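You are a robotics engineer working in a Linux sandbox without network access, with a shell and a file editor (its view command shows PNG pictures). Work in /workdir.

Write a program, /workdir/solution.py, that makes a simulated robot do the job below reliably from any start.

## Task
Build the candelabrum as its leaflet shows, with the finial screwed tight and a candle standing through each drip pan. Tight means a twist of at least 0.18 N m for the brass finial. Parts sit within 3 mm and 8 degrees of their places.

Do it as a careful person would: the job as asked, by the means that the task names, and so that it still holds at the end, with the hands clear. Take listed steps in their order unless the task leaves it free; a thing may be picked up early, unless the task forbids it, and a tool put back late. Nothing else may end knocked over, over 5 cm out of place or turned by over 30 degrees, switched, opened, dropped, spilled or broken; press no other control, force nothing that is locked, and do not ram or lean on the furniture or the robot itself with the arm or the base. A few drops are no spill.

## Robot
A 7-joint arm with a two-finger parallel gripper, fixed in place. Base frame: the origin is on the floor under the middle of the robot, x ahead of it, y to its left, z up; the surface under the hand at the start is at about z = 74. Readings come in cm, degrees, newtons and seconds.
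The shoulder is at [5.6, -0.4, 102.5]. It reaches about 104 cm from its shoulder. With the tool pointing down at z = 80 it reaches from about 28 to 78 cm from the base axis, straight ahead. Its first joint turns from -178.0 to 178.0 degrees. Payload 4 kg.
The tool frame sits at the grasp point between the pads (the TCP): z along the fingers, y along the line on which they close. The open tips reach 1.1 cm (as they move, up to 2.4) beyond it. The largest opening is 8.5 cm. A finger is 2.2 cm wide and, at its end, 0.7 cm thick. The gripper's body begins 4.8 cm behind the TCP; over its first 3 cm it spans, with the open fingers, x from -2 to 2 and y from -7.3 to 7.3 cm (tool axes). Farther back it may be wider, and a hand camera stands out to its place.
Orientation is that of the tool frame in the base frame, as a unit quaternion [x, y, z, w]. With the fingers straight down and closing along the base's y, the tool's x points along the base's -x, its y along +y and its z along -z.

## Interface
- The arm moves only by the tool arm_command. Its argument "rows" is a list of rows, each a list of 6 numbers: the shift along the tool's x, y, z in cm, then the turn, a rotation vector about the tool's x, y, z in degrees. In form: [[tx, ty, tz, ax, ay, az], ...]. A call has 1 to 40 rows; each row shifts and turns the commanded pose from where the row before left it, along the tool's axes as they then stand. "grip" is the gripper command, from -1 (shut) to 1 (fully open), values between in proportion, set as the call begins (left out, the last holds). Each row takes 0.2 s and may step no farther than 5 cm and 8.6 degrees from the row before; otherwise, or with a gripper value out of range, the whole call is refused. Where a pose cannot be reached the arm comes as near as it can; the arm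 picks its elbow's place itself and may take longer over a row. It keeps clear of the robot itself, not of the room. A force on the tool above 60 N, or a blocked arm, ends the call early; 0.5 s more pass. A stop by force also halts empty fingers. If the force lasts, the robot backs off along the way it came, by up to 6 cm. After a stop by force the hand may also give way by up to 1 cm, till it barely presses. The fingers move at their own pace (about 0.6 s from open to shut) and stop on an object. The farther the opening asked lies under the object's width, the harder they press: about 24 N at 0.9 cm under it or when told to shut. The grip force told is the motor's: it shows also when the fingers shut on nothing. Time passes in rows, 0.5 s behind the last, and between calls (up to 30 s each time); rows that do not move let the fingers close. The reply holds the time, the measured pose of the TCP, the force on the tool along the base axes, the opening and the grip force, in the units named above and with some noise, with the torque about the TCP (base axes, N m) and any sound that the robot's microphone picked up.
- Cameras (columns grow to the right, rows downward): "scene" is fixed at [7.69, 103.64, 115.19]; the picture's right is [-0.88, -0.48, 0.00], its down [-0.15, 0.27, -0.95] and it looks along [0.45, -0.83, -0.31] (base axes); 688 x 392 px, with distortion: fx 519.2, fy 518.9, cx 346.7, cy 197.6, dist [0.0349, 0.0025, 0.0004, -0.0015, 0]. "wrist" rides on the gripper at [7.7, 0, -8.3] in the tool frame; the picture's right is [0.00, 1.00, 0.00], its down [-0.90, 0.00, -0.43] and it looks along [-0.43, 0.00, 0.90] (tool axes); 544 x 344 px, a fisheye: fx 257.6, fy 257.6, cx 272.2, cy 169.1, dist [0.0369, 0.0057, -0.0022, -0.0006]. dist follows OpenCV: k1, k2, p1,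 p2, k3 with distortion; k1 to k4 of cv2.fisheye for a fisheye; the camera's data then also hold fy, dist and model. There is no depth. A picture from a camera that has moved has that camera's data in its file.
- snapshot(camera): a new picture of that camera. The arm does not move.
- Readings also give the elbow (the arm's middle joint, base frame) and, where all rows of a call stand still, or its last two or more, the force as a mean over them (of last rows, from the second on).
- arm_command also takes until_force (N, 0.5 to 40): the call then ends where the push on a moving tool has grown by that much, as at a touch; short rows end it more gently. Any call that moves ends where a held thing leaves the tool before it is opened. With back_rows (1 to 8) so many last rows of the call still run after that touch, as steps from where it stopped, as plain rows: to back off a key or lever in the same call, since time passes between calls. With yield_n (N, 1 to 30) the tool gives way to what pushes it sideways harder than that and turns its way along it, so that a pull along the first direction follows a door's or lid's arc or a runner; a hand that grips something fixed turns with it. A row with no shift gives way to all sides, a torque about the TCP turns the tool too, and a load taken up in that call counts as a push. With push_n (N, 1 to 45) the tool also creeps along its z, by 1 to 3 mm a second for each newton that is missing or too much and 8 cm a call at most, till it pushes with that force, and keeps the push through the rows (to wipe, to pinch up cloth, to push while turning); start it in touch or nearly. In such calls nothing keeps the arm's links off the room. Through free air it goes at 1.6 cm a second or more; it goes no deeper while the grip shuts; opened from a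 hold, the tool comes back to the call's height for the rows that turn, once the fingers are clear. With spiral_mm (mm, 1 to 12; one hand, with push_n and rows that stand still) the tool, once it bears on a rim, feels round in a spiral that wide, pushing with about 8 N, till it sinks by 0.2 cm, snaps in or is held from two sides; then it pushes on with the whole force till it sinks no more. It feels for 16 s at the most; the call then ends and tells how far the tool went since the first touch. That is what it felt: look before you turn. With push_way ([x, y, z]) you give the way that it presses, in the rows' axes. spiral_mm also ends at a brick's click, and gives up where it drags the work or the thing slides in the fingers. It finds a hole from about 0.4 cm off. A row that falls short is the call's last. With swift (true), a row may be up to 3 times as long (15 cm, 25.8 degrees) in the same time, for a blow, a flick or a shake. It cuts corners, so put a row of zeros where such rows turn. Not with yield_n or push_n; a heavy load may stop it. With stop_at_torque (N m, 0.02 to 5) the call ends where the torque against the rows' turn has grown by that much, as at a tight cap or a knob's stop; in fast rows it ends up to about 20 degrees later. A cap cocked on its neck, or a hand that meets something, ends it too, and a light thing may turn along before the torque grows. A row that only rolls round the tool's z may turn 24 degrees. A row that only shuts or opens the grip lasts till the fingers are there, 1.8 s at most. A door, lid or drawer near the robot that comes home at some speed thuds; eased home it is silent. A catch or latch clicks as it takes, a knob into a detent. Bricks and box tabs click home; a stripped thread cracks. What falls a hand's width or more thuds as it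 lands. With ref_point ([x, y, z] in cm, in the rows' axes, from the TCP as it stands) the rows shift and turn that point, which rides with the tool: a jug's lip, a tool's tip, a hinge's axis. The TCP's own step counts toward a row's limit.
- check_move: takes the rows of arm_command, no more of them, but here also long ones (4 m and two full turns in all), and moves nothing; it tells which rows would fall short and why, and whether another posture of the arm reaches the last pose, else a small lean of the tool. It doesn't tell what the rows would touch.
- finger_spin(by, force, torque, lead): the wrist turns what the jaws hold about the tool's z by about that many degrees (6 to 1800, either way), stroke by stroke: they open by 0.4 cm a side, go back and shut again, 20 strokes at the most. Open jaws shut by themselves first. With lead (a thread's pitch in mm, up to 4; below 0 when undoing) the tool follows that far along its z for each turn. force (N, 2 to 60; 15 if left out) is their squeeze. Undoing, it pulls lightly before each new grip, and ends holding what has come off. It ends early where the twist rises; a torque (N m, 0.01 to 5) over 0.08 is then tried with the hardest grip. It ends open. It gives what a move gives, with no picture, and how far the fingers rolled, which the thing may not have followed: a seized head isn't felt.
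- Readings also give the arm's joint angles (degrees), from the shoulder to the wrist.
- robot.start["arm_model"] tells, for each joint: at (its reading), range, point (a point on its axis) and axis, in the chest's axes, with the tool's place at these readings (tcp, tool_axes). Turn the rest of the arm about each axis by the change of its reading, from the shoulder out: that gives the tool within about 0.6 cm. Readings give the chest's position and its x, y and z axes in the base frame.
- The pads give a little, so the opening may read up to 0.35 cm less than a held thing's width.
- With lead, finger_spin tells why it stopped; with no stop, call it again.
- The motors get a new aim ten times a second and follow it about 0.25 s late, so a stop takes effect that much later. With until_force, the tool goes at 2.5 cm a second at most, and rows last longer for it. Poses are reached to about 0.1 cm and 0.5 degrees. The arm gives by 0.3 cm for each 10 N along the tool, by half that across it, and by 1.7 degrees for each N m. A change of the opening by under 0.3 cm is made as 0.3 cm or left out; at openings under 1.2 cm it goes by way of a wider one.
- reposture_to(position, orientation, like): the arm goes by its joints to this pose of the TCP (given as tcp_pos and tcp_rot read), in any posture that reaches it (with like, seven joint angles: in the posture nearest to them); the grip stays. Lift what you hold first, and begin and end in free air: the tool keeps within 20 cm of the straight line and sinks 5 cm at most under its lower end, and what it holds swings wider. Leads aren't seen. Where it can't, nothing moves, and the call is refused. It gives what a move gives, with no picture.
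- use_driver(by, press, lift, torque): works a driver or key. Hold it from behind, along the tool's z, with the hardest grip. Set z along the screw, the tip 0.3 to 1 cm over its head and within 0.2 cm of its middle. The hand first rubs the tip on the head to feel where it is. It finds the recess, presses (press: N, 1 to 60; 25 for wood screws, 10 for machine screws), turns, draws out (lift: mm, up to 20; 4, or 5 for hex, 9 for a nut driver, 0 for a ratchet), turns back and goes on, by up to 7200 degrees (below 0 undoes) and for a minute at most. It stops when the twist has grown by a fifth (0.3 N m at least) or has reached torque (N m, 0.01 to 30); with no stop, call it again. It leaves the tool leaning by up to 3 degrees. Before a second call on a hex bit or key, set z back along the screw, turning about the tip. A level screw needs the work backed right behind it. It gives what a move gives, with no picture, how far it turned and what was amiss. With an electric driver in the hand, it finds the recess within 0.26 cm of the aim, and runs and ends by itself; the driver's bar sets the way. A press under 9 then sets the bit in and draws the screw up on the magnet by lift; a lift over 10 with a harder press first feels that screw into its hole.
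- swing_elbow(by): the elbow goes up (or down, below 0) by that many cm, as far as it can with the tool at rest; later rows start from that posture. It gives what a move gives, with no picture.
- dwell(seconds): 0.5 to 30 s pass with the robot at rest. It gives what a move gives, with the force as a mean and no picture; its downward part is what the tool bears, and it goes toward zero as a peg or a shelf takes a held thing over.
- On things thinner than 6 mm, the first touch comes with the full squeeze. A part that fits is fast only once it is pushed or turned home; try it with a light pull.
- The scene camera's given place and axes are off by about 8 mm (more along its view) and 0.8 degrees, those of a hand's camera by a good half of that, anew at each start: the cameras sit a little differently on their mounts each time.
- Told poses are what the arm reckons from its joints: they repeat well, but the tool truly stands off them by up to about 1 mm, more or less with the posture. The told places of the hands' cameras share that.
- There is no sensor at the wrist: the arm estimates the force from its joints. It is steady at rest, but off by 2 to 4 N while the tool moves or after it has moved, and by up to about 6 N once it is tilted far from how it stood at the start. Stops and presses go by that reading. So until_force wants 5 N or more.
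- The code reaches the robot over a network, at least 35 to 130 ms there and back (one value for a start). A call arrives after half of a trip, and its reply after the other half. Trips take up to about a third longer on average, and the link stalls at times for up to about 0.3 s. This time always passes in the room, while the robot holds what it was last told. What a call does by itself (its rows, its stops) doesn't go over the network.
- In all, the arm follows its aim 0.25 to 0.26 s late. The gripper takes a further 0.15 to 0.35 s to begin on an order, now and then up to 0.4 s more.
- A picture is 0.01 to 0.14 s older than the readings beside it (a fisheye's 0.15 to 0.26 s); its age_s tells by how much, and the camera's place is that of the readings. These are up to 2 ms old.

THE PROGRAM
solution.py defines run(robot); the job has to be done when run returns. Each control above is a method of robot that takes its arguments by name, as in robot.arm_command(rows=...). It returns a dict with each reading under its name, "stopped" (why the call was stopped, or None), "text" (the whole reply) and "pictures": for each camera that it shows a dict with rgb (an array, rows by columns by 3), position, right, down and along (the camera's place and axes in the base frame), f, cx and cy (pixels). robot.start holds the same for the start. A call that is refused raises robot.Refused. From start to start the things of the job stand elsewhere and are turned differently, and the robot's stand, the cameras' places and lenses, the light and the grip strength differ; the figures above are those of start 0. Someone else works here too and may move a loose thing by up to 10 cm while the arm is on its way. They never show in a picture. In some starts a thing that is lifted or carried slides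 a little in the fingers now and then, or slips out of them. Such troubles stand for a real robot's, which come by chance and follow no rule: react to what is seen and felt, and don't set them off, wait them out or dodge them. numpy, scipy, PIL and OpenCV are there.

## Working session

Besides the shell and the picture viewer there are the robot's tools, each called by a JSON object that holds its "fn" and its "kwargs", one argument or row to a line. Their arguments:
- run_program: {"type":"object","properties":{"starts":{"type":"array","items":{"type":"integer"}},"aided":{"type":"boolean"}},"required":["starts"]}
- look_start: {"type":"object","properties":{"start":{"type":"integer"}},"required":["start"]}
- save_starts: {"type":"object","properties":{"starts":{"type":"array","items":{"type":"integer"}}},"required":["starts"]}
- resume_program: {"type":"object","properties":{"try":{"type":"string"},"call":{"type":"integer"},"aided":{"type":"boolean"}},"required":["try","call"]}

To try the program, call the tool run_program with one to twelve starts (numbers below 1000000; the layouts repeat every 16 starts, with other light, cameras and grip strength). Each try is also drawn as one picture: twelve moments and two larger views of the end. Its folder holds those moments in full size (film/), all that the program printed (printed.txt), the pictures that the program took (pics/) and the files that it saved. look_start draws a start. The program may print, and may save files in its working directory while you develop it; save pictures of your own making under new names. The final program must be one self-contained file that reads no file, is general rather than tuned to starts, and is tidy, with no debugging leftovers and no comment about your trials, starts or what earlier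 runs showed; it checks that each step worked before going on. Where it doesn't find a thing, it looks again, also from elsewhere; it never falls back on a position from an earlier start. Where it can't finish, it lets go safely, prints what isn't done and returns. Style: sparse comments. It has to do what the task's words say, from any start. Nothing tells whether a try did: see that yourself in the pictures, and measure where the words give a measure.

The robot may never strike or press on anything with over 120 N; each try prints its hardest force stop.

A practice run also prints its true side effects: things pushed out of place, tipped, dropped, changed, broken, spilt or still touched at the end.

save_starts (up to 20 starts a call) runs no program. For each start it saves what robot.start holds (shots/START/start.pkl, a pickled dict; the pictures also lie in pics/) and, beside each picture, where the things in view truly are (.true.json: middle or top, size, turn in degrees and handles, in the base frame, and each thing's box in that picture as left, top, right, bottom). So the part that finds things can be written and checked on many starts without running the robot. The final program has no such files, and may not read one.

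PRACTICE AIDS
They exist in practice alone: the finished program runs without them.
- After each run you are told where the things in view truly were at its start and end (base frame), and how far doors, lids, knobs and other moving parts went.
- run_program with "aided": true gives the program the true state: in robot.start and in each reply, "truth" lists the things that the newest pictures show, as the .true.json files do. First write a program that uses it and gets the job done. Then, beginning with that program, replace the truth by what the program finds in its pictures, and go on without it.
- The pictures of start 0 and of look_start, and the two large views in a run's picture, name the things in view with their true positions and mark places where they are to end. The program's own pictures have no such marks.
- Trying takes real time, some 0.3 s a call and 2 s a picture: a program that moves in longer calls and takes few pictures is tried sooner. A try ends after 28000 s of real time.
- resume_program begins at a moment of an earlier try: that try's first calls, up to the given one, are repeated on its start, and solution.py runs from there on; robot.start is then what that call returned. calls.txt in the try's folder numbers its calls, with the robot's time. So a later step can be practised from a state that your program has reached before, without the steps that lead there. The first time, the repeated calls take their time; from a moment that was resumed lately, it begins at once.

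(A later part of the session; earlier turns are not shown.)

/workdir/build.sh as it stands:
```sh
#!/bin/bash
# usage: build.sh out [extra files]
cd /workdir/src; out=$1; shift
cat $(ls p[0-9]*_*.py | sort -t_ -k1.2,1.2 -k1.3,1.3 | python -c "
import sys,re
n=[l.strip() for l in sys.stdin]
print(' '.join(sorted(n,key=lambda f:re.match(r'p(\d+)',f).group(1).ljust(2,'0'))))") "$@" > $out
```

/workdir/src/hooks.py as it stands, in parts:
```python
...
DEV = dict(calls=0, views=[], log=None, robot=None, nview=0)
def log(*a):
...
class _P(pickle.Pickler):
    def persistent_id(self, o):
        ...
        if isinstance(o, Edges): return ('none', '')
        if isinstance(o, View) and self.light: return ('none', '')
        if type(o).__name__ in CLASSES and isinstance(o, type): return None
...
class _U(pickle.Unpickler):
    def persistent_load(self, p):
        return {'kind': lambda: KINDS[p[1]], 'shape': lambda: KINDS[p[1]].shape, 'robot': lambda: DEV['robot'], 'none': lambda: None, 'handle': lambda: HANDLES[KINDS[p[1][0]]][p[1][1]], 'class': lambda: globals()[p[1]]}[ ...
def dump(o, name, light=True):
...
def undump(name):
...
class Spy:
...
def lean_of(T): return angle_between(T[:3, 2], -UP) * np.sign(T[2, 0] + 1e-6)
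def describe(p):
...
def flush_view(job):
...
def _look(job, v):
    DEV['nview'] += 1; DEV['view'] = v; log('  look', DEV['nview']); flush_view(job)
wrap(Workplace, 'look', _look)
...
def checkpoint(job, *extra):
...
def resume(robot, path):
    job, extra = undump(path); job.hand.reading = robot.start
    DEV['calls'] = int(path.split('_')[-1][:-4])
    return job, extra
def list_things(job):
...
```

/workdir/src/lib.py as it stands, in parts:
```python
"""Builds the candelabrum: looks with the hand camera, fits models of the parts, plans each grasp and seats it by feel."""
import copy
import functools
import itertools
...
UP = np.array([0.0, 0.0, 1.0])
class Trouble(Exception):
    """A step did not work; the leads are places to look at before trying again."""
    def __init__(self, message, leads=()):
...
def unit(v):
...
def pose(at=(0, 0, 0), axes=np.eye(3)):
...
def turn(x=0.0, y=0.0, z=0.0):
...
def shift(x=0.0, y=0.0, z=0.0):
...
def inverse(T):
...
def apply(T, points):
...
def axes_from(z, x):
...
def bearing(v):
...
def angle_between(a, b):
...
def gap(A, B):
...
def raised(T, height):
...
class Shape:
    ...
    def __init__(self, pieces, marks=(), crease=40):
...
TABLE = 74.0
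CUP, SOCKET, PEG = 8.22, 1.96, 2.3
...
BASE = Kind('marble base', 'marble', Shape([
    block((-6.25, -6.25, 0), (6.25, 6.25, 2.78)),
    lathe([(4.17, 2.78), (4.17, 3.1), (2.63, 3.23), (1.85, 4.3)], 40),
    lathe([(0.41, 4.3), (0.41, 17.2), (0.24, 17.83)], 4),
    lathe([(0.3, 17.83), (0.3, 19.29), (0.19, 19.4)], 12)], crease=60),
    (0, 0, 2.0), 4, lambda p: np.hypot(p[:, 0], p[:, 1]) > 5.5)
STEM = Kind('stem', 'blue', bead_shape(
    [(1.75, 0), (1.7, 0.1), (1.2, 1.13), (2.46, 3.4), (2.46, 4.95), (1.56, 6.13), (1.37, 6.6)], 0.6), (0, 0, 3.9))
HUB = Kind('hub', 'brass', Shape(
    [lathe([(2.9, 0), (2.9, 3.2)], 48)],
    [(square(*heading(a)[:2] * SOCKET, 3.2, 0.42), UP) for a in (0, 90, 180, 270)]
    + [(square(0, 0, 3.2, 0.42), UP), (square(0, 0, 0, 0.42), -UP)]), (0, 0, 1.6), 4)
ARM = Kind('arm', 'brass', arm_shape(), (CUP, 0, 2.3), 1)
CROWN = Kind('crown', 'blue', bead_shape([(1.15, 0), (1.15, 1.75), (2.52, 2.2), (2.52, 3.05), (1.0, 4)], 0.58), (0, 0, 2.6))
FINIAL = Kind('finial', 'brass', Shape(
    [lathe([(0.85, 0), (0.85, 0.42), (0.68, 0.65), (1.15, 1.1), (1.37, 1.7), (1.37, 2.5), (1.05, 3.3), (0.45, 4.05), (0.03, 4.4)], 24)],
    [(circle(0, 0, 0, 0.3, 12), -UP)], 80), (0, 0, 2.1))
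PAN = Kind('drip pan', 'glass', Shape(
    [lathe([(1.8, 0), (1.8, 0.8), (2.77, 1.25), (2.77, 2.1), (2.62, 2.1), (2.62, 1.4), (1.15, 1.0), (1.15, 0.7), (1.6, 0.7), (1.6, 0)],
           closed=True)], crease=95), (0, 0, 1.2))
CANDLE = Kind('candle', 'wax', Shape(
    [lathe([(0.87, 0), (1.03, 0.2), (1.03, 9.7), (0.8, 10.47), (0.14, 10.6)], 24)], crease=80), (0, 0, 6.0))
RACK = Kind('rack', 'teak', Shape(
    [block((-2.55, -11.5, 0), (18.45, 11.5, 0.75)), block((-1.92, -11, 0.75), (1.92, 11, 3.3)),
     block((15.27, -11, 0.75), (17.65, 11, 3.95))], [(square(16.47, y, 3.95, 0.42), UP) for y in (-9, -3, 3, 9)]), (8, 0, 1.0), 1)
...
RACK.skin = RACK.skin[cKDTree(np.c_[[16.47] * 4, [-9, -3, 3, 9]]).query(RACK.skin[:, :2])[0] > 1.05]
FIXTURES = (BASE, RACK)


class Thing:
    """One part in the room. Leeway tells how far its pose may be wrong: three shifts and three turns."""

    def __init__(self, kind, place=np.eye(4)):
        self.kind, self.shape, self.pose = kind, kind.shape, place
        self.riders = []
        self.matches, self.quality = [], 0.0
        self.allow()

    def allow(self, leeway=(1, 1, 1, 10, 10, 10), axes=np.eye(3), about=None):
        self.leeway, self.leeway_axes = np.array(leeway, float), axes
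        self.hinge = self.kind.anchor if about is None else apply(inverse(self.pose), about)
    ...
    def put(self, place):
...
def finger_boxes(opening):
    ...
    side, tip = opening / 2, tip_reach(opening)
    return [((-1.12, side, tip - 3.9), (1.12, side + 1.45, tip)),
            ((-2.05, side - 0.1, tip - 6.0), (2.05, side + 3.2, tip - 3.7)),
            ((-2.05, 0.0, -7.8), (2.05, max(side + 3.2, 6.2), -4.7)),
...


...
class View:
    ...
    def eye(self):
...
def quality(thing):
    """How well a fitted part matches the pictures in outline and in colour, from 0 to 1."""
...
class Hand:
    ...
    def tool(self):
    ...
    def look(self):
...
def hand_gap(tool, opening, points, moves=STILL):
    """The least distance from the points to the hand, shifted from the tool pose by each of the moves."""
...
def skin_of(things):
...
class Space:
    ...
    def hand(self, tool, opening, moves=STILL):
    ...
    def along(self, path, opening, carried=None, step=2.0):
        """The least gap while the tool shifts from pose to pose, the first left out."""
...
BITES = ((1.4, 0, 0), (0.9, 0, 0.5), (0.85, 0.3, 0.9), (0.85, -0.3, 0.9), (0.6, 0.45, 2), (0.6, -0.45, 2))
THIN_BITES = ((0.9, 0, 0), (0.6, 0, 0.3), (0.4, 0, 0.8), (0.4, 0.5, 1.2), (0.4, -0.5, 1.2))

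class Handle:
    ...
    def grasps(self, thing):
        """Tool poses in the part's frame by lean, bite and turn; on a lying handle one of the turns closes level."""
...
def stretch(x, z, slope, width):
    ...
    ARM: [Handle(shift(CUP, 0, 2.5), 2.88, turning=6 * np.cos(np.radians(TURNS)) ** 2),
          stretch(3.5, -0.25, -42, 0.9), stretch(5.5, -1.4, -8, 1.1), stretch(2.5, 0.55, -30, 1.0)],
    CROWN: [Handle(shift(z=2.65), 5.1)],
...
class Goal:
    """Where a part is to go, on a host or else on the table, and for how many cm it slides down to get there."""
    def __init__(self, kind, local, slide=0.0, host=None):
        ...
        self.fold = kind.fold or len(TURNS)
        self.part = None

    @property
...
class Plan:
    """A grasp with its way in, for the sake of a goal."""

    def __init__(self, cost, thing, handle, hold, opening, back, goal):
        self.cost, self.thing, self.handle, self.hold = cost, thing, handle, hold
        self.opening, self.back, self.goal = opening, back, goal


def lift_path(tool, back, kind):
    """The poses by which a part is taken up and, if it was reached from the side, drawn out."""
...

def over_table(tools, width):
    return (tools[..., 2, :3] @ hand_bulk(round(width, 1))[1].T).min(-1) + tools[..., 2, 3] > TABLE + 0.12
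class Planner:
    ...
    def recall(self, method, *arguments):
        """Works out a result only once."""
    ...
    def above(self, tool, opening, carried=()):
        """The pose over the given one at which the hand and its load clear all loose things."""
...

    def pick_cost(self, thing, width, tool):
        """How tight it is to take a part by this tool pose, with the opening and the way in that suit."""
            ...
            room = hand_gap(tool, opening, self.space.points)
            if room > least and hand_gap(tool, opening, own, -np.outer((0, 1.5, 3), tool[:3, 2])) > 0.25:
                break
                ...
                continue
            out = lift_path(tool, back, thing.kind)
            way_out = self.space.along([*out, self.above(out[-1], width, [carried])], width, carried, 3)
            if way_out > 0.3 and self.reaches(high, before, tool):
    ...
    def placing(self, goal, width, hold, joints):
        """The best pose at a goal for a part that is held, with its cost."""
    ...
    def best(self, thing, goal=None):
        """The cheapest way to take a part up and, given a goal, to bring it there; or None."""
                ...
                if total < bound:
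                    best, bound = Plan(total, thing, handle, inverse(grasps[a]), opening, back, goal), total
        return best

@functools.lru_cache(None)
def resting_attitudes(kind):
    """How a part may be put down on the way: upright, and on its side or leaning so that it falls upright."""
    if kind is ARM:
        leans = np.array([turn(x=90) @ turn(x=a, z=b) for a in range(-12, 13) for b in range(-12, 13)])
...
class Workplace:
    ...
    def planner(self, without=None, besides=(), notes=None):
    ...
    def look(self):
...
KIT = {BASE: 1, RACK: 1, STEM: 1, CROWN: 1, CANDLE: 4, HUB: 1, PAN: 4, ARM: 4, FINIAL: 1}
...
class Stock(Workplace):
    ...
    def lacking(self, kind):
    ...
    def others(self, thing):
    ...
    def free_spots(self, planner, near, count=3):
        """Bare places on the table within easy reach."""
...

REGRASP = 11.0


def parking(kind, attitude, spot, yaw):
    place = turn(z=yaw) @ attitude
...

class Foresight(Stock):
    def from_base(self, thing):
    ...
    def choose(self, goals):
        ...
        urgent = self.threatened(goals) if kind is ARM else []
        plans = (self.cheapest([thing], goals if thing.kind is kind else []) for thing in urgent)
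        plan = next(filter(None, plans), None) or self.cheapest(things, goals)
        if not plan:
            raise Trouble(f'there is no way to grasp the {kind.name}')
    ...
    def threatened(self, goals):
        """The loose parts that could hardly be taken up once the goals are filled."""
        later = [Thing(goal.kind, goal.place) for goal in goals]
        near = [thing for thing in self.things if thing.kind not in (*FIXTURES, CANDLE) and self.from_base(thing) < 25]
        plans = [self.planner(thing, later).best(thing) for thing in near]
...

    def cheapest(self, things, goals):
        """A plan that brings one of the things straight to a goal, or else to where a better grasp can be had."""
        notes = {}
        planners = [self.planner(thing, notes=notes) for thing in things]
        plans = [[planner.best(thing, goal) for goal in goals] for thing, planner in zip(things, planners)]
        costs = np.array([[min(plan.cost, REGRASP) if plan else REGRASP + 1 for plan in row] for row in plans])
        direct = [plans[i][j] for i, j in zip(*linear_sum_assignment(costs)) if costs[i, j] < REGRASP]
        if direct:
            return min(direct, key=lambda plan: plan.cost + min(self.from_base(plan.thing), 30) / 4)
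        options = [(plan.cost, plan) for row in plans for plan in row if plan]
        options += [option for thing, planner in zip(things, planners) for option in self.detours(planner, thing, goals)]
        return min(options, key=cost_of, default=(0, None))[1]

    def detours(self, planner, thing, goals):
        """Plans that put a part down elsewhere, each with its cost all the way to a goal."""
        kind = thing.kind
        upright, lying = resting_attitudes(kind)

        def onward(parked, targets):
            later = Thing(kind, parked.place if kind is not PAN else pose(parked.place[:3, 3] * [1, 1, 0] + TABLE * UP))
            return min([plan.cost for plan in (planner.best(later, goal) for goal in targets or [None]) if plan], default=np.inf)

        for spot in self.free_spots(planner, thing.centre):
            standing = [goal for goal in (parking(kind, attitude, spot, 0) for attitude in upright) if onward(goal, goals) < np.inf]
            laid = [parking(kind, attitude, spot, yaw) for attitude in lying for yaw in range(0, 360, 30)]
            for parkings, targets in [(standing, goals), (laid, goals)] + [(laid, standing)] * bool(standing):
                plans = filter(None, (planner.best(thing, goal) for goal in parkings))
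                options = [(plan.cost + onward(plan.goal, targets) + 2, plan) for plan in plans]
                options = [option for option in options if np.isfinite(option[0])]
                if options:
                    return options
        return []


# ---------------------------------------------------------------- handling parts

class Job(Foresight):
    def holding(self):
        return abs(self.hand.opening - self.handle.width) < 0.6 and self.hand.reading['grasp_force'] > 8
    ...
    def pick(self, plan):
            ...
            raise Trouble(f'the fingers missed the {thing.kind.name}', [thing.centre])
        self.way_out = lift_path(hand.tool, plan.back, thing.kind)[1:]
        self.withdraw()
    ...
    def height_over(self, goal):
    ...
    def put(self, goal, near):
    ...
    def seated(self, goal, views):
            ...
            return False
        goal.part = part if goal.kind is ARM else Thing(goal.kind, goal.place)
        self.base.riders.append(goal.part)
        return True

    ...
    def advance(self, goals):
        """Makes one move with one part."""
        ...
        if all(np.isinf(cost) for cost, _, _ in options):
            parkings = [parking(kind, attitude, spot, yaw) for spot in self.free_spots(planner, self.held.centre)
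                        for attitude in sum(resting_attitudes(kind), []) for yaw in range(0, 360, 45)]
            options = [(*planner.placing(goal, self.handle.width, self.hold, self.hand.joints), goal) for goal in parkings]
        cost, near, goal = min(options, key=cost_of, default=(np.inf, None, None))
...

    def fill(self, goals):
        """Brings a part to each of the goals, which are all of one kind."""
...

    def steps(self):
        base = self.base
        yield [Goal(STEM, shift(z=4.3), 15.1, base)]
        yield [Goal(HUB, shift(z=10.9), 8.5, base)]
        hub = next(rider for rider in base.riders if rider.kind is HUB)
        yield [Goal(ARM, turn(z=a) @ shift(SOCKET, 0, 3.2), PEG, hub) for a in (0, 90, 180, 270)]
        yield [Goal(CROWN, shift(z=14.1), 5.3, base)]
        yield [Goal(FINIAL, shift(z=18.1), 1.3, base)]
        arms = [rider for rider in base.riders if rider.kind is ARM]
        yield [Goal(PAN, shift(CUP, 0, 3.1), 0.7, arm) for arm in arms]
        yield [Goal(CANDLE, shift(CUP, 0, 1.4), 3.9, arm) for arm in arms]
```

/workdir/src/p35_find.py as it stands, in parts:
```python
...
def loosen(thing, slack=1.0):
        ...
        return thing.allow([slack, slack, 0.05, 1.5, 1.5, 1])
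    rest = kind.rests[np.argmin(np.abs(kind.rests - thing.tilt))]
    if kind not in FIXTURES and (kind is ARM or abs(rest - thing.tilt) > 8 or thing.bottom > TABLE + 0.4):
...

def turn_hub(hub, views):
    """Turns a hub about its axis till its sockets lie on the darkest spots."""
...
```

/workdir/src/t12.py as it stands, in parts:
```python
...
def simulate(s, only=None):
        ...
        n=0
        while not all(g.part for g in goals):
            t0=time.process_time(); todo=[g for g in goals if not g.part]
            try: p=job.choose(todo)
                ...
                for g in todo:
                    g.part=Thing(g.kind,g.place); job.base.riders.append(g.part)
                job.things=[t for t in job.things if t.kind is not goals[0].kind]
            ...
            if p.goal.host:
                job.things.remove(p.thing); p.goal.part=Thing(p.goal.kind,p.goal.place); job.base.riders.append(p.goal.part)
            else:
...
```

View /workdir/v/a.png

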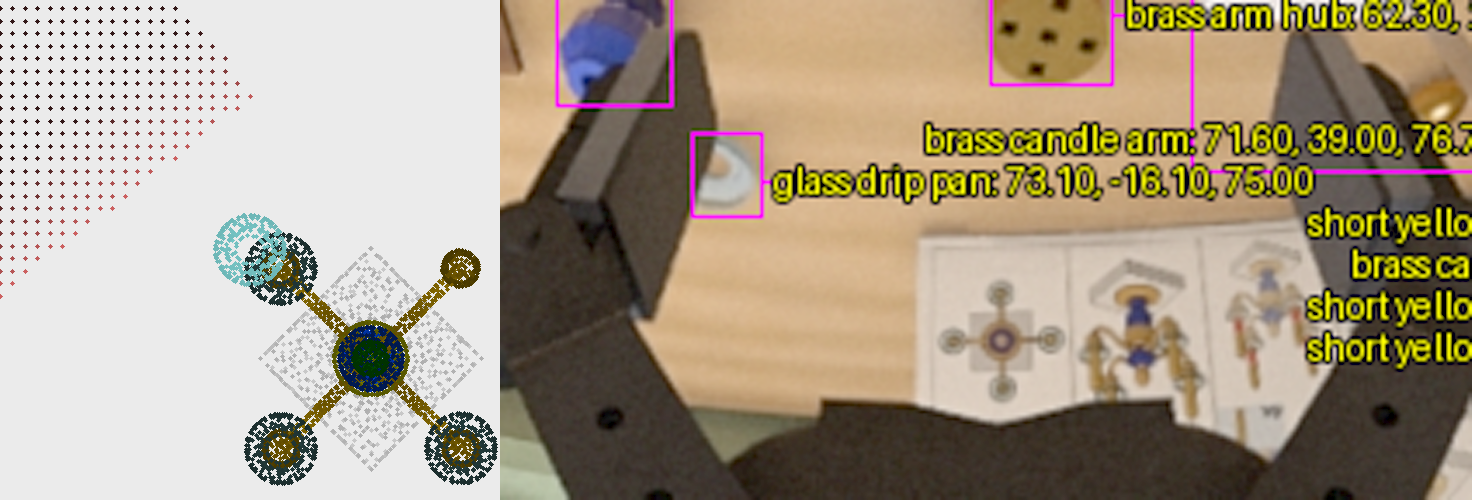

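```bash
cd /workdir/src; python - <<'E'
s=open('p2_parts.py').read()
s=s.replace("""    return [((-1.12, side, tip - 3.9), (1.12, side + 1.45, tip)),
""","""    return [((-1.12, side, tip - 1.3), (1.12, side + 0.8, tip)),
            ((-1.12, side, tip - 3.9), (1.12, side + 1.45, tip - 1.3)),
""")
s=s.replace('''FIXTURES = (BASE, RACK)
''','''FIXTURES = (BASE, RACK)
ARM_SIDES = [pose(axes=axes_from((0.09, side, 0.085), (1, 0, 0)).T) for side in (1, -1)]


def settled(kind, place):
    """The attitude that a part takes on a level top when let go in the given one."""
    if kind is ARM:
        side = ARM_SIDES[int(place[2, 1] < 0)]
        return turn(z=bearing(place[:3, 0]) - bearing(side[:3, 0])) @ side
    rest = kind.rests[np.argmin(np.abs(kind.rests - angle_between(place[:3, 2], UP)))]
    if rest in (0, 180):
        return pose(axes=axes_from(UP * np.sign(place[2, 2]), place[:3, 0] + 1e-6))
    return turn(z=bearing(place[:3, 2])) @ turn(y=rest)
''')
open('p2_parts.py','w').write(s)

s=open('p35_find.py').read()
a=s.index("    rest = kind.rests[np.argmin(np.abs(kind.rests - thing.tilt))]"); b=s.index("def turn_hub")
s=s[:a]+'''    axes = settled(kind, thing.pose)[:3, :3]
    askew = angle_between(axes[2], thing.pose[2, :3]) if kind is ARM else angle_between(axes[:, 2], thing.pose[:3, 2])
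    if kind not in FIXTURES and (askew > (4 if kind is ARM else 8) or thing.bottom > TABLE + 0.4):
        return thing.allow(np.repeat([slack, 10 * slack], 3))
    level = abs(axes[2, 2]) > 0.99
    if level or kind is ARM:
        thing.put(pose(thing.centre - axes @ kind.anchor, axes))
    thing.put(raised(thing.pose, TABLE - thing.bottom))
    tipping = 0.1 if level else 1.0 if kind is ARM else 4.0
    return thing.allow([slack, slack, 0.03 if level else 0.05, tipping, tipping, 10 * slack])


'''+s[b:]
open('p35_find.py','w').write(s)

s=open('p5_plan.py').read()
s=s.replace("(0.4, 0.5, 1.2), (0.4, -0.5, 1.2))","(0.4, 0.4, 1.2), (0.4, -0.4, 1.2), (0.35, 0.75, 2), (0.35, -0.75, 2))")
s=s.replace("stretch(3.5, -0.25, -42, 0.9), stretch(5.5, -1.4, -8, 1.1), stretch(2.5, 0.55, -30, 1.0)]","stretch(3.5, -0.25, -42, 0.9), stretch(4.4, -1.0, -33, 1.0), stretch(2.8, 0.35, -38, 1.0)]")
s=s.replace("hand_gap(tool, opening, own, -np.outer((0, 1.5, 3), tool[:3, 2])) > 0.25:","hand_gap(tool, opening, own, -np.outer((0, 1.5, 3), tool[:3, 2])) > 0.2:")
s=s[:s.index("\n\n@functools.lru_cache(None)\ndef resting_attitudes")]
open('p5_plan.py','w').write(s)

s=open('p8_job.py').read()
a=s.index("def parking("); b=s.index("class Foresight")
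s=s[:a]+'''def parking(kind, attitude, spot):
    place = pose((spot - apply(attitude, kind.shape.middle)) * [1, 1, 0]) @ attitude
    return Goal(kind, raised(place, TABLE - apply(place, kind.hull)[:, 2].min()))


def parkings(thing, spot):
    """Ways to put a part down at a spot: upright or so that it turns over, on its side, and as it is turned now."""
    kind = thing.kind
    if kind is ARM:
        turning, lying = [turn(x=20), turn(x=-20)], ARM_SIDES
    else:
        turning = [np.eye(4)] * (kind is not CANDLE)
        lying = [turn(y=72) if kind is PAN else settled(kind, turn(y=90))]
    present = [pose(axes=thing.pose[:3, :3])] * (kind is ARM or 15 < thing.tilt < 165)
    return [[parking(kind, turn(z=yaw) @ attitude, spot) for attitude in attitudes
             for yaw in range(0, 360, 360 if attitude[2, 2] > 0.99 else 30)] for attitudes in (turning, lying, present)]


'''+s[b:]
s=s.replace('''        later = [Thing(goal.kind, goal.place) for goal in goals]
''','''        later = [Thing(ARM, goal.place) for goal in goals]
        later += [Thing(PAN, arm.pose @ PAN_SEAT) for arm in [*later, *self.base.riders] if arm.kind is ARM]
''').replace("REGRASP = 11.0\n","REGRASP = 11.0\nPAN_SEAT = shift(CUP, 0, 3.1)\n").replace("Goal(PAN, shift(CUP, 0, 3.1), 0.7, arm)","Goal(PAN, PAN_SEAT, 0.7, arm)")
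a=s.index("    def cheapest("); b=s.index("\n\n# ---------------------------------------------------------------- handling parts")
s=s[:a]+'''    def cheapest(self, things, goals):
        """A plan for one of the things: first a better lie for any that needs one, else straight to a goal."""
        notes = {}
        planners = [self.planner(thing, notes=notes) for thing in things]
        plans = [[planner.best(thing, goal) for goal in goals] for thing, planner in zip(things, planners)]
        costs = np.array([[plan.cost if plan else 99 for plan in row] for row in plans])
        pairs = list(zip(*linear_sum_assignment(np.minimum(costs, REGRASP + costs / 50))))
        for i, j in pairs:
            if costs[i, j] > REGRASP:
                cost, plan = self.detour(planners[i], things[i], goals if costs[i].min() > REGRASP else [goals[j]])
                if cost < costs[i, j]:
                    return plan
        direct = [plans[i][j] for i, j in pairs if plans[i][j]] or [plan for row in plans for plan in row if plan]
        return min(direct, key=lambda plan: plan.cost + min(self.from_base(plan.thing), 30) / 4, default=None)

    def detour(self, planner, thing, goals):
        """The best plan that puts a part down elsewhere, with its cost all the way to a goal."""
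        kind = thing.kind

        @functools.cache
        def lying_at(parked):
            return Thing(kind, parking(kind, settled(kind, parked.place), apply(parked.place, kind.shape.middle)).place)

        @functools.cache
        def onward(parked, last=False):
            plans = (planner.best(lying_at(parked), goal) for goal in (turning if last else goals or [None]))
            return min((plan.cost + (onward(plan.goal) + 2 if last else 0) for plan in plans if plan), default=np.inf)

        for spot in self.free_spots(planner, thing.centre):
            turning, lying, present = parkings(thing, spot)
            orders = (lying, turning, present) if kind is ARM else (turning, lying, present)
            for last, targets in itertools.product((False, True), orders):
                plans = list(filter(None, (planner.best(thing, goal) for goal in targets)))
                options = [(plan.cost + onward(plan.goal, last) + 2, plan) for plan in plans[::1 + last]]
                if any(np.isfinite(cost) for cost, _ in options):
                    return min(options, key=cost_of)
        return np.inf, None
'''+s[b:]
s=s.replace("plans = (self.cheapest([thing], goals if thing.kind is kind else []) for thing in urgent)","plans = (self.cheapest([thing], goals) if thing.kind is kind else self.detour(self.planner(thing), thing, [])[1] for thing in urgent)")
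s=s.replace("""            parkings = [parking(kind, attitude, spot, yaw) for spot in self.free_spots(planner, self.held.centre)
                        for attitude in sum(resting_attitudes(kind), []) for yaw in range(0, 360, 45)]
            options = [(*planner.placing(goal, self.handle.width, self.hold, self.hand.joints), goal) for goal in parkings]""","""            targets = [goal for spot in self.free_spots(planner, self.held.centre) for goal in sum(parkings(self.held, spot), [])]
            options = [(*planner.placing(goal, self.handle.width, self.hold, self.hand.joints), goal) for goal in targets]""")
open('p8_job.py','w').write(s)
E
../build.sh lib.py; rm /tmp/stuck*; (timeout 570 python t12.py 0 1 2 3 4 5 6 7 > /tmp/o1.txt 2>&1 & timeout 570 python t12.py 8 9 10 11 12 13 14 15 > /tmp/o2.txt 2>&1; wait); cat /tmp/o1.txt /tmp/o2.txt | cut -c1-170 | grep -v "^[0-9]* finial.*tilt 90 .s"| head -70
```

```text
0 moves 17 cpu 21
1 SPARE arm at [84.79 39.73 75.53] tilt 85 cost 4.6 (pick lean 38 roll -0, o1.6, b5) -> park [31.86 43.61 74.61] tilt 85 4s
1 moves 18 cpu 16
2 moves 17 cpu 12
3 SPARE arm at [78.37 42.46 75.53] tilt 85 cost 4.6 (pick lean -38 roll 0, o1.6, b5) -> park [32.01 23.85 74.61] tilt 85 3s
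3 moves 19 cpu 14
4 arm at [50.11 39.71 78.77] tilt 5 cost 0.2 (pick lean -5 roll 5, o1.6, b5) -> GOAL 28s
4 arm at [33.49 48.58 77.86] tilt 17 cost 0.9 (pick lean -8 roll -4, o1.6, b5) -> GOAL 28s
4 arm at [28.42 34.82 75.39] tilt 87 cost 3.1 (pick lean -7 roll 0, o1.6, b5) -> GOAL 28s
4 TROUBLE [(array([62.02, 17.68, 75.53]), 85)] there is no way to grasp the arm 28s
4 moves 17 cpu 125
5 SPARE arm at [ 54.35 -11.13  75.53] tilt 85 cost 2.9 (pick lean -2 roll 0, o1.6, b5) -> park [ 38.43 -33.54  74.61] tilt 85 7s
5 SPARE finial at [ 63.96 -72.23  75.37] tilt 90 cost 8.3 (pick lean 50 roll 0, o1.6, b5) -> park [ 40.88 -44.36  75.36] tilt 90 1s
5 moves 19 cpu 28
6 moves 18 cpu 25
7 drip pan at [57.73 52.19 75.2 ] tilt 0 cost 1.5 (pick lean 10 roll 0, o1.6, b5) -> park [60.04  6.17 74.  ] tilt 0 4s
7 moves 19 cpu 23
8 TROUBLE [] the arm was not found 0s
8 moves 17 cpu 14
9 SPARE arm at [65.03 40.47 75.53] tilt 85 cost 7.3 (pick lean -15 roll -15, o0.9, b5) -> park [55.7   4.86 76.25] tilt 20 4s
9 SPARE arm at [63.21 53.16 76.18] tilt 85 cost 6.8 (pick lean 12 roll 0, o0.9, b5) -> park [ 40.23 -14.95  74.61] tilt 85 3s
9 moves 20 cpu 16
10 SPARE arm at [56.17 27.17 76.31] tilt 86 cost 4.8 (pick lean -7 roll -0, o1.6, b5) -> park [34.18 14.8  74.61] tilt 85 5s
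10 moves 19 cpu 19
11 moves 18 cpu 13
12 moves 18 cpu 9
13 SPARE arm at [59.25 45.54 76.2 ] tilt 81 cost 6.1 (pick lean -3 roll -0, o0.9, b5) -> park [41.12 60.83 74.61] tilt 85 7s
13 SPARE arm at [74.14 41.69 77.23] tilt 40 cost 6.8 (pick lean 37 roll -37, o1.6, b5) -> park [60.02 29.78 76.25] tilt 20 9s
13 moves 20 cpu 39
14 arm at [59.34 24.49 77.95] tilt 5 cost 0.1 (pick lean 5 roll -5, o1.6, b5) -> GOAL 8s
14 moves 17 cpu 27
15 arm at [78.16 37.85 75.53] tilt 85 cost 4.3 (pick lean 25 roll -0, o1.6, b5) -> park [31.58 51.69 74.61] tilt 85 6s
15 moves 18 cpu 26
```

```bash
cd /workdir/src; python - <<'E'
s=open('p5_plan.py').read()
a=s.index("def lift_path("); b=s.index("def over_table")
s=s[:a]+'''def lift_path(tool, lift, back):
    """The poses by which a part is taken up and, if it was reached from the side, drawn out."""
    lifted = pose(lift) @ tool
    return [tool, lifted] + [lifted @ shift(z=-back)] * (back > 5)


'''+s[b:]
s=s.replace("""    def __init__(self, cost, thing, handle, hold, opening, back, goal):
        self.cost, self.thing, self.handle, self.hold = cost, thing, handle, hold
        self.opening, self.back, self.goal = opening, back, goal""","""    def __init__(self, cost, thing, handle, hold, opening, back, lift, goal):
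        self.cost, self.thing, self.handle, self.hold = cost, thing, handle, hold
        self.opening, self.back, self.lift, self.goal = opening, back, lift, goal""")
s=s.replace('''    def pick_cost(self, thing, width, tool):''','''    def lift(self, thing):
        """The first shift of a part that is taken up: upwards, and away from whatever it touches."""
        own = skin_of([thing])
        distance, nearest = self.space.tree.query(own, distance_upper_bound=0.35)
        away = unit(own[distance < 1] - self.space.points[nearest[distance < 1]]).sum(0) / ((distance < 1).sum() + 1)
        socketed = thing.kind in (CANDLE, ARM) and thing.tilt < 25
        return 4.0 * UP if socketed else 2.5 * UP + 2.0 * away * [1, 1, 0]

    def pick_cost(self, thing, width, tool):''')
s=s.replace("out = lift_path(tool, back, thing.kind)","out = lift_path(tool, self.recall(self.lift, thing), back)")
s=s.replace("""                    best, bound = Plan(total, thing, handle, inverse(grasps[a]), opening, back, goal), total""","""                    bound = total
                    best = Plan(total, thing, handle, inverse(grasps[a]), opening, back, self.recall(self.lift, thing), goal)""")
s=s.replace("self.space.along([*out, self.above(out[-1], width, [carried])], width, carried, 3)","self.space.along([*out, self.above(out[-1], width, [carried])], width, carried, 4.1)")
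open('p5_plan.py','w').write(s)
s=open('p8_job.py').read()
s=s.replace("lift_path(hand.tool, plan.back, thing.kind)[1:]","lift_path(hand.tool, plan.lift, plan.back)[1:]")
s=s.replace("""        plan = next(filter(None, plans), None) or self.cheapest(things, goals)
""","""        plan = next(filter(None, plans), None) or self.cheapest(things, goals) or self.clearing(things)
""")
s=s.replace('''    def cheapest(self, things, goals):''','''    def clearing(self, things):
        """A plan that takes away a loose part next to one of the things."""
        near = [(np.linalg.norm(other.centre - thing.centre), other) for thing in things for other in self.others(thing)]
        plans = (self.detour(self.planner(other), other, [])[1] for distance, other in sorted(near, key=cost_of)
                 if distance < 12 and other.kind not in FIXTURES)
        return next(filter(None, plans), None)

    def cheapest(self, things, goals):''')
open('p8_job.py','w').write(s)
E
../build.sh lib.py; timeout 570 python t12.py 4 | cut -c1-170
```

```text
4 arm at [50.11 39.71 78.77] tilt 5 cost 0.2 (pick lean -5 roll 5, o1.6, b5) -> GOAL 34s
4 arm at [33.49 48.58 77.86] tilt 17 cost 0.7 (pick lean -8 roll -4, o1.6, b5) -> GOAL 35s
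4 arm at [28.42 34.82 75.39] tilt 87 cost 3.1 (pick lean -7 roll 0, o1.6, b5) -> GOAL 29s
4 crown at [62.44 13.25 76.6 ] tilt 0 cost 0.4 (pick lean 0 roll -0, o1.6, b5) -> park [ 64.85 -12.56  74.  ] tilt 0 27s
4 finial at [53.95 11.49 75.36] tilt 90 cost 4.5 (pick lean -0 roll -0, o1.6, b5) -> park [ 65.95 -10.66  75.36] tilt 90 1s
4 moves 19 cpu 139
```

```bash
cd /workdir/src; python - <<'E'
s=open('p8_job.py').read()
s=s.replace('''        kind = thing.kind

        @functools.cache
        def lying_at''','''        kind = thing.kind
        if not planner.best(thing):
            return np.inf, None

        @functools.cache
        def lying_at''')
a=s.index("    def fill(self, goals):")
s=s[:a]+'''    def steps(self):
        base = self.base
        yield [Goal(STEM, shift(z=4.3), 15.1, base)]
        yield [Goal(HUB, shift(z=10.9), 8.5, base)]
        hub = next(rider for rider in base.riders if rider.kind is HUB)
        yield [Goal(ARM, turn(z=a) @ shift(SOCKET, 0, 3.2), PEG, hub) for a in (0, 90, 180, 270)]
        yield [Goal(CROWN, shift(z=14.1), 5.3, base)]
        yield [Goal(FINIAL, shift(z=18.1), 1.3, base)]
        arms = [rider for rider in base.riders if rider.kind is ARM]
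        yield [Goal(PAN, PAN_SEAT, 0.7, arm) for arm in arms]
        yield [Goal(CANDLE, shift(CUP, 0, 1.4), 3.9, arm) for arm in arms]

    def filled(self, goal):
        return any(rider.kind is goal.kind and gap(rider.pose, goal.place)[0] < 1.2 for rider in self.base.riders)

    def open_goals(self):
        """What is left of the first step that is not done."""
        return next(filter(None, ([goal for goal in goals if not self.filled(goal)] for goals in self.steps())), [])

    def build(self):
        tries, trouble = collections.Counter(), Trouble('nothing has been seen yet')
        while trouble or self.open_goals():
            tries[len(self.base.riders)] += 1
            if tries[len(self.base.riders)] > 20:
                raise trouble or Trouble('no move leads further')
            try:
                if trouble:
                    self.recover(trouble, self.open_goals())
                    trouble = None
                else:
                    self.advance(self.open_goals())
            except Trouble as setback:
                trouble = setback


def run(robot):
    job = Job(robot)
    try:
        job.build()
    except Trouble as trouble:
        print(f'Not finished: {trouble}.')
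'''
s=s.replace("""        goal.part = part if goal.kind is ARM else Thing(goal.kind, goal.place)
        self.base.riders.append(goal.part)
""","""        self.base.riders.append(part if goal.kind is ARM else Thing(goal.kind, goal.place))
""")
open('p8_job.py','w').write(s)
s=open('p5_plan.py').read().replace("        self.part = None\n","")
open('p5_plan.py','w').write(s)
s=open('p1_geometry.py').read().replace("import copy\n","import collections\nimport copy\n")
open('p1_geometry.py','w').write(s)
s=open('t12.py').read()
s=s.replace("all(g.part for g in goals)","all(map(job.filled,goals))").replace("if not g.part]","if not job.filled(g)]").replace("g.part=Thing(g.kind,g.place); job.base.riders.append(g.part)","job.base.riders.append(Thing(g.kind,g.place))").replace("p.goal.part=Thing(p.goal.kind,p.goal.place); job.base.riders.append(p.goal.part)","job.base.riders.append(Thing(p.goal.kind,p.goal.place))")
open('t12.py','w').write(s)
E
cat > x4.py <<'E'

# ---- dev run
def tr(thing):
    best = None
    for t in DEV.get('truth') or []:
        d = np.array(t.get('centre', [0, 0, 0])) - apply(thing.pose, thing.shape.middle)
        if thing.kind.name.split()[-1] in t['name'] and (best is None or np.linalg.norm(d) < np.linalg.norm(best)): best = d
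    return '' if best is None else 'truth-mine %s' % best
def _after(cls, name, f):
    g0 = getattr(cls, name)
    def g(self, *a, **k):
        r = g0(self, *a, **k); f(self, r, *a, **k); return r
    setattr(cls, name, g)
def _before(cls, name, f):
    g0 = getattr(cls, name)
    def g(self, *a, **k):
        f(self, *a, **k); return g0(self, *a, **k)
    setattr(cls, name, g)
_after(Job, 'choose', lambda job, p, *a: log('PLAN', describe(p)))
_after(Job, 'refit_held', _refit_held)
_before(Job, 'advance', lambda job, goals: checkpoint(job))
_before(Job, 'put', lambda job, goal, near: (log('PUT', goal.kind.name, goal.place[:3, 3], 'lean %.0f' % lean_of(near @ inverse(job.hold))), checkpoint(job)))
_before(Job, 'lower', lambda job, goal, near: log('LOWER h %.2f' % job.height_over(goal)))
_after(Job, 'lower', lambda job, r, goal, near: log('LOWERED h %.2f' % job.height_over(goal)))
_after(Job, 'sight', lambda job, r, goal: (log('  sight base', job.base.pose[:3, 3], 'yaw %.1f' % bearing(job.base.pose[:3, 0]), 'q %.2f' % quality(job.base), 'goal', goal.place[:3, 3]), flush_view(job)))
_after(Job, 'seated', lambda job, r, goal, views: (log('SEATED' if r else 'NOT SEATED', goal.kind.name, 'q %.2f' % job.last_seat.quality, 'off', job.last_seat.centre - apply(goal.place, goal.kind.anchor), 'tilt %.1f' % job.last_seat.tilt), flush_view(job)))
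_after(Job, 'take_stock', lambda job, r, *a, **k: (log('STOCK lacking', [k.name for k in KIT if job.lacking(k)]), flush_view(job)))
_before(Job, 'survey', lambda job, o: log('SURVEY', o))
_after(Job, 'check', lambda job, r, views: r and log('  GONE', r))
_after(Job, 'pick', lambda job, r, p: log('PICKED moved', inverse(job.hold)[:3, 3] - inverse(p.hold)[:3, 3], 'open %.2f' % job.hand.opening))
def _recover(job, trouble, goals):
    log('TROUBLE', trouble, trouble.leads)
    DEV['troubles'] = DEV.get('troubles', 0) + 1
    if DEV['troubles'] > MAX_TROUBLES: raise SystemExit
_before(Job, 'recover', _recover)
def run(robot):
    DEV['robot'] = spy = Spy(robot)
    try:
        if RESUME:
            job, _ = resume(spy, RESUME)
            job.view = job.hand.look()
            job.recover = lambda t, g: job.__dict__.pop('recover')
        else:
            job = Job(spy)
        job.build()
        log('DONE')
    except (Exception, SystemExit):
        log(traceback.format_exc())
    print('riders', len(job.base.riders), 'troubles', DEV.get('troubles', 0) - 1, 'cpu %.0f' % time.process_time())
E
cat > dv.sh <<'E'
#!/bin/bash
# dv.sh MAX_TROUBLES [state file] [extra]
cd /workdir/src; echo -e "\nMAX_TROUBLES=$1; RESUME='$2'" > /tmp/cfg.py; ../build.sh lib.py; ../build.sh ../solution.py hooks.py /tmp/cfg.py x4.py $3; python -m py_compile ../solution.py && echo built
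E
chmod +x dv.sh; sed -i "s/^CLASSES = .*/CLASSES = ('Job', 'Workplace', 'Hand', 'Thing', 'Lens', 'View', 'Bench', 'Kinematics', 'Goal', 'Plan', 'Stock', 'Foresight')/" hooks.py; grep -n "Bench.__getstate__" hooks.py; ./dv.sh 3; timeout 570 python t12.py 4 | cut -c1-170
```

```text
built
4 arm at [50.11 39.71 78.77] tilt 5 cost 0.2 (pick lean -5 roll 5, o1.6, b5) -> GOAL 10s
4 arm at [33.49 48.58 77.86] tilt 17 cost 0.7 (pick lean -8 roll -4, o1.6, b5) -> GOAL 10s
4 arm at [28.42 34.82 75.39] tilt 87 cost 3.1 (pick lean -7 roll 0, o1.6, b5) -> GOAL 9s
4 crown at [62.44 13.25 76.6 ] tilt 0 cost 0.4 (pick lean 0 roll -0, o1.6, b5) -> park [ 64.85 -12.56  74.  ] tilt 0 9s
4 finial at [53.95 11.49 75.36] tilt 90 cost 4.5 (pick lean -0 roll -0, o1.6, b5) -> park [ 65.95 -10.66  75.36] tilt 90 1s
4 moves 19 cpu 50
```

```bash
cd /workdir/src; python - <<'E'
s=open('hooks.py').read()
s=s.replace("if isinstance(o, View) and self.light: return ('none', '')","if isinstance(o, View) and self.light: return ('view', o.path) if hasattr(o, 'path') else ('none', '')")
s=s.replace("'none': lambda: None,","'none': lambda: None, 'view': lambda: undump(p[1])[0],")
s=s.replace("DEV['nview'] += 1; DEV['view'] = v;","DEV['nview'] += 1; DEV['view'] = v; v.path = os.path.abspath('view_%03d.pkl' % DEV['nview']);")
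s=s.replace("job.hand.reading = robot.start\n","job.hand.reading = robot.start\n    for v in job.bench.views: v.lens, v.wood = job.hand.lens, job.hand.wood\n")
open('hooks.py','w').write(s)
E
./dv.sh 3; df -h /workdir | tail -1
```

```text
built
/dev/vda        252G  2.2G   80G   3% /
```

{"fn": "run_program", "kwargs": {
  "starts": [2,14],
  "aided": true
}}

```text
start 2: the program ran to its end; ended at 229 s after 114 calls; force stops 0; side effects: none; picture: runs/011_start2/film.png
truly, at the start (base frame, cm): marble base middle [64.5, 1.8, 83.7], turned -175.0 degrees; blue glass stem middle [51.1, 5.6, 77.3], turned 33.0 degrees; brass arm hub middle [38.3, -13.9, 75.6], turned -10.0 degrees; blue glass crown middle [48.9, -18.8, 76.0], turned 79.0 degrees; brass candle arm middle [27.4, 35.9, 75.4], turned 169.0 degrees; glass drip pan middle [63.0, -14.7, 75.0], turned -92.0 degrees; short yellow candle middle [36.3, 25.3, 80.7], turned -79.0 degrees; brass candle arm middle [41.1, 31.3, 77.5], turned 8.0 degrees; glass drip pan middle [40.9, 5.0, 75.0], turned 32.0 degrees; short yellow candle middle [42.2, 26.4, 80.7], turned -79.0 degrees; brass candle arm middle [48.7, 47.9, 76.7], turned 5.0 degrees; glass drip pan middle [70.2, -31.1, 75.0], turned 90.0 degrees; short yellow candle middle [48.1, 27.5, 80.7], turned -79.0 degrees; brass candle arm middle [74.1, 36.7, 76.7], turned 66.0 degrees; glass drip pan middle [32.1, -23.9, 75.0], turned 25.0 degrees; short yellow candle middle [54.0, 28.5, 80.7], turned -79.0 degrees
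truly, at the end (base frame, cm): marble base middle [64.5, 1.8, 83.7], turned -175.0 degrees; blue glass stem middle [64.6, 1.9, 81.7], turned 58.0 degrees; brass arm hub middle [38.3, -13.9, 75.6], turned -10.0 degrees; blue glass crown middle [48.9, -18.8, 76.0], turned 79.0 degrees; brass candle arm middle [27.4, 35.9, 75.4], turned 169.0 degrees; glass drip pan middle [63.0, -14.7, 75.0], turned -92.0 degrees; short yellow candle middle [36.3, 25.3, 80.7], turned -79.0 degrees; brass candle arm middle [41.1, 31.3, 77.5], turned 8.0 degrees; glass drip pan middle [40.9, 5.0, 75.0], turned 32.0 degrees; short yellow candle middle [42.2, 26.4, 80.7], turned -79.0 degrees; brass candle arm middle [48.7, 47.9, 76.7], turned 5.0 degrees; glass drip pan middle [70.2, -31.1, 75.0], turned 90.0 degrees; short yellow candle middle [48.1, 27.5, 80.7], turned -79.0 degrees; brass candle arm middle [74.1, 36.7, 76.7], turned 66.0 degrees; glass drip pan middle [32.1, -23.9, 75.0], turned 25.0 degrees; short yellow candle middle [54.0, 28.5, 80.7], turned -79.0 degrees
riders 1 troubles 3 cpu 29

start 14: the program ran to its end; ended at 235 s after 114 calls; force stops 0; side effects: none; picture: runs/011_start14/film.png
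truly, at the start (base frame, cm): marble base middle [61.2, 11.8, 83.7], turned -93.0 degrees; blue glass stem middle [42.7, 17.3, 77.3], turned 86.0 degrees; brass arm hub middle [58.7, -13.8, 75.6], turned -105.0 degrees; blue glass crown middle [46.0, 4.8, 76.0], turned 160.0 degrees; brass candle arm middle [50.6, 53.4, 75.5], turned -14.0 degrees; glass drip pan middle [65.8, -4.1, 75.0], turned 126.0 degrees; short yellow candle middle [52.2, 41.0, 80.7], turned -107.0 degrees; brass candle arm middle [63.0, 45.1, 77.5], turned 149.0 degrees; glass drip pan middle [56.7, -4.6, 75.0], turned -167.0 degrees; short yellow candle middle [57.9, 39.3, 80.7], turned -107.0 degrees; brass candle arm middle [58.5, 28.2, 76.7], turned -78.0 degrees; glass drip pan middle [81.0, -21.8, 75.0], turned 134.0 degrees; short yellow candle middle [63.7, 37.6, 80.7], turned -107.0 degrees; brass candle arm middle [74.0, 20.0, 76.7], turned -75.0 degrees; glass drip pan middle [73.3, 5.8, 75.0], turned 140.0 degrees; short yellow candle middle [69.4, 35.9, 80.7], turned -107.0 degrees
truly, at the end (base frame, cm): marble base middle [61.2, 11.8, 83.7], turned -93.0 degrees; blue glass stem middle [61.1, 11.8, 81.7], turned 55.0 degrees; brass arm hub middle [58.7, -13.8, 75.6], turned -105.0 degrees; blue glass crown middle [46.0, 4.8, 76.0], turned 160.0 degrees; brass candle arm middle [50.6, 53.4, 75.5], turned -14.0 degrees; glass drip pan middle [65.8, -4.1, 75.0], turned 126.0 degrees; short yellow candle middle [52.2, 41.0, 80.7], turned -107.0 degrees; brass candle arm middle [63.0, 45.1, 77.5], turned 149.0 degrees; glass drip pan middle [56.7, -4.6, 75.0], turned -167.0 degrees; short yellow candle middle [57.9, 39.3, 80.7], turned -107.0 degrees; brass candle arm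 middle [58.5, 28.2, 76.7], turned -78.0 degrees; glass drip pan middle [81.0, -21.8, 75.0], turned 134.0 degrees; short yellow candle middle [63.7, 37.6, 80.7], turned -107.0 degrees; brass candle arm middle [74.0, 20.0, 76.7], turned -75.0 degrees; glass drip pan middle [73.3, 5.8, 75.0], turned 140.0 degrees; short yellow candle middle [69.4, 35.9, 80.7], turned -107.0 degrees
riders 1 troubles 3 cpu 29
```

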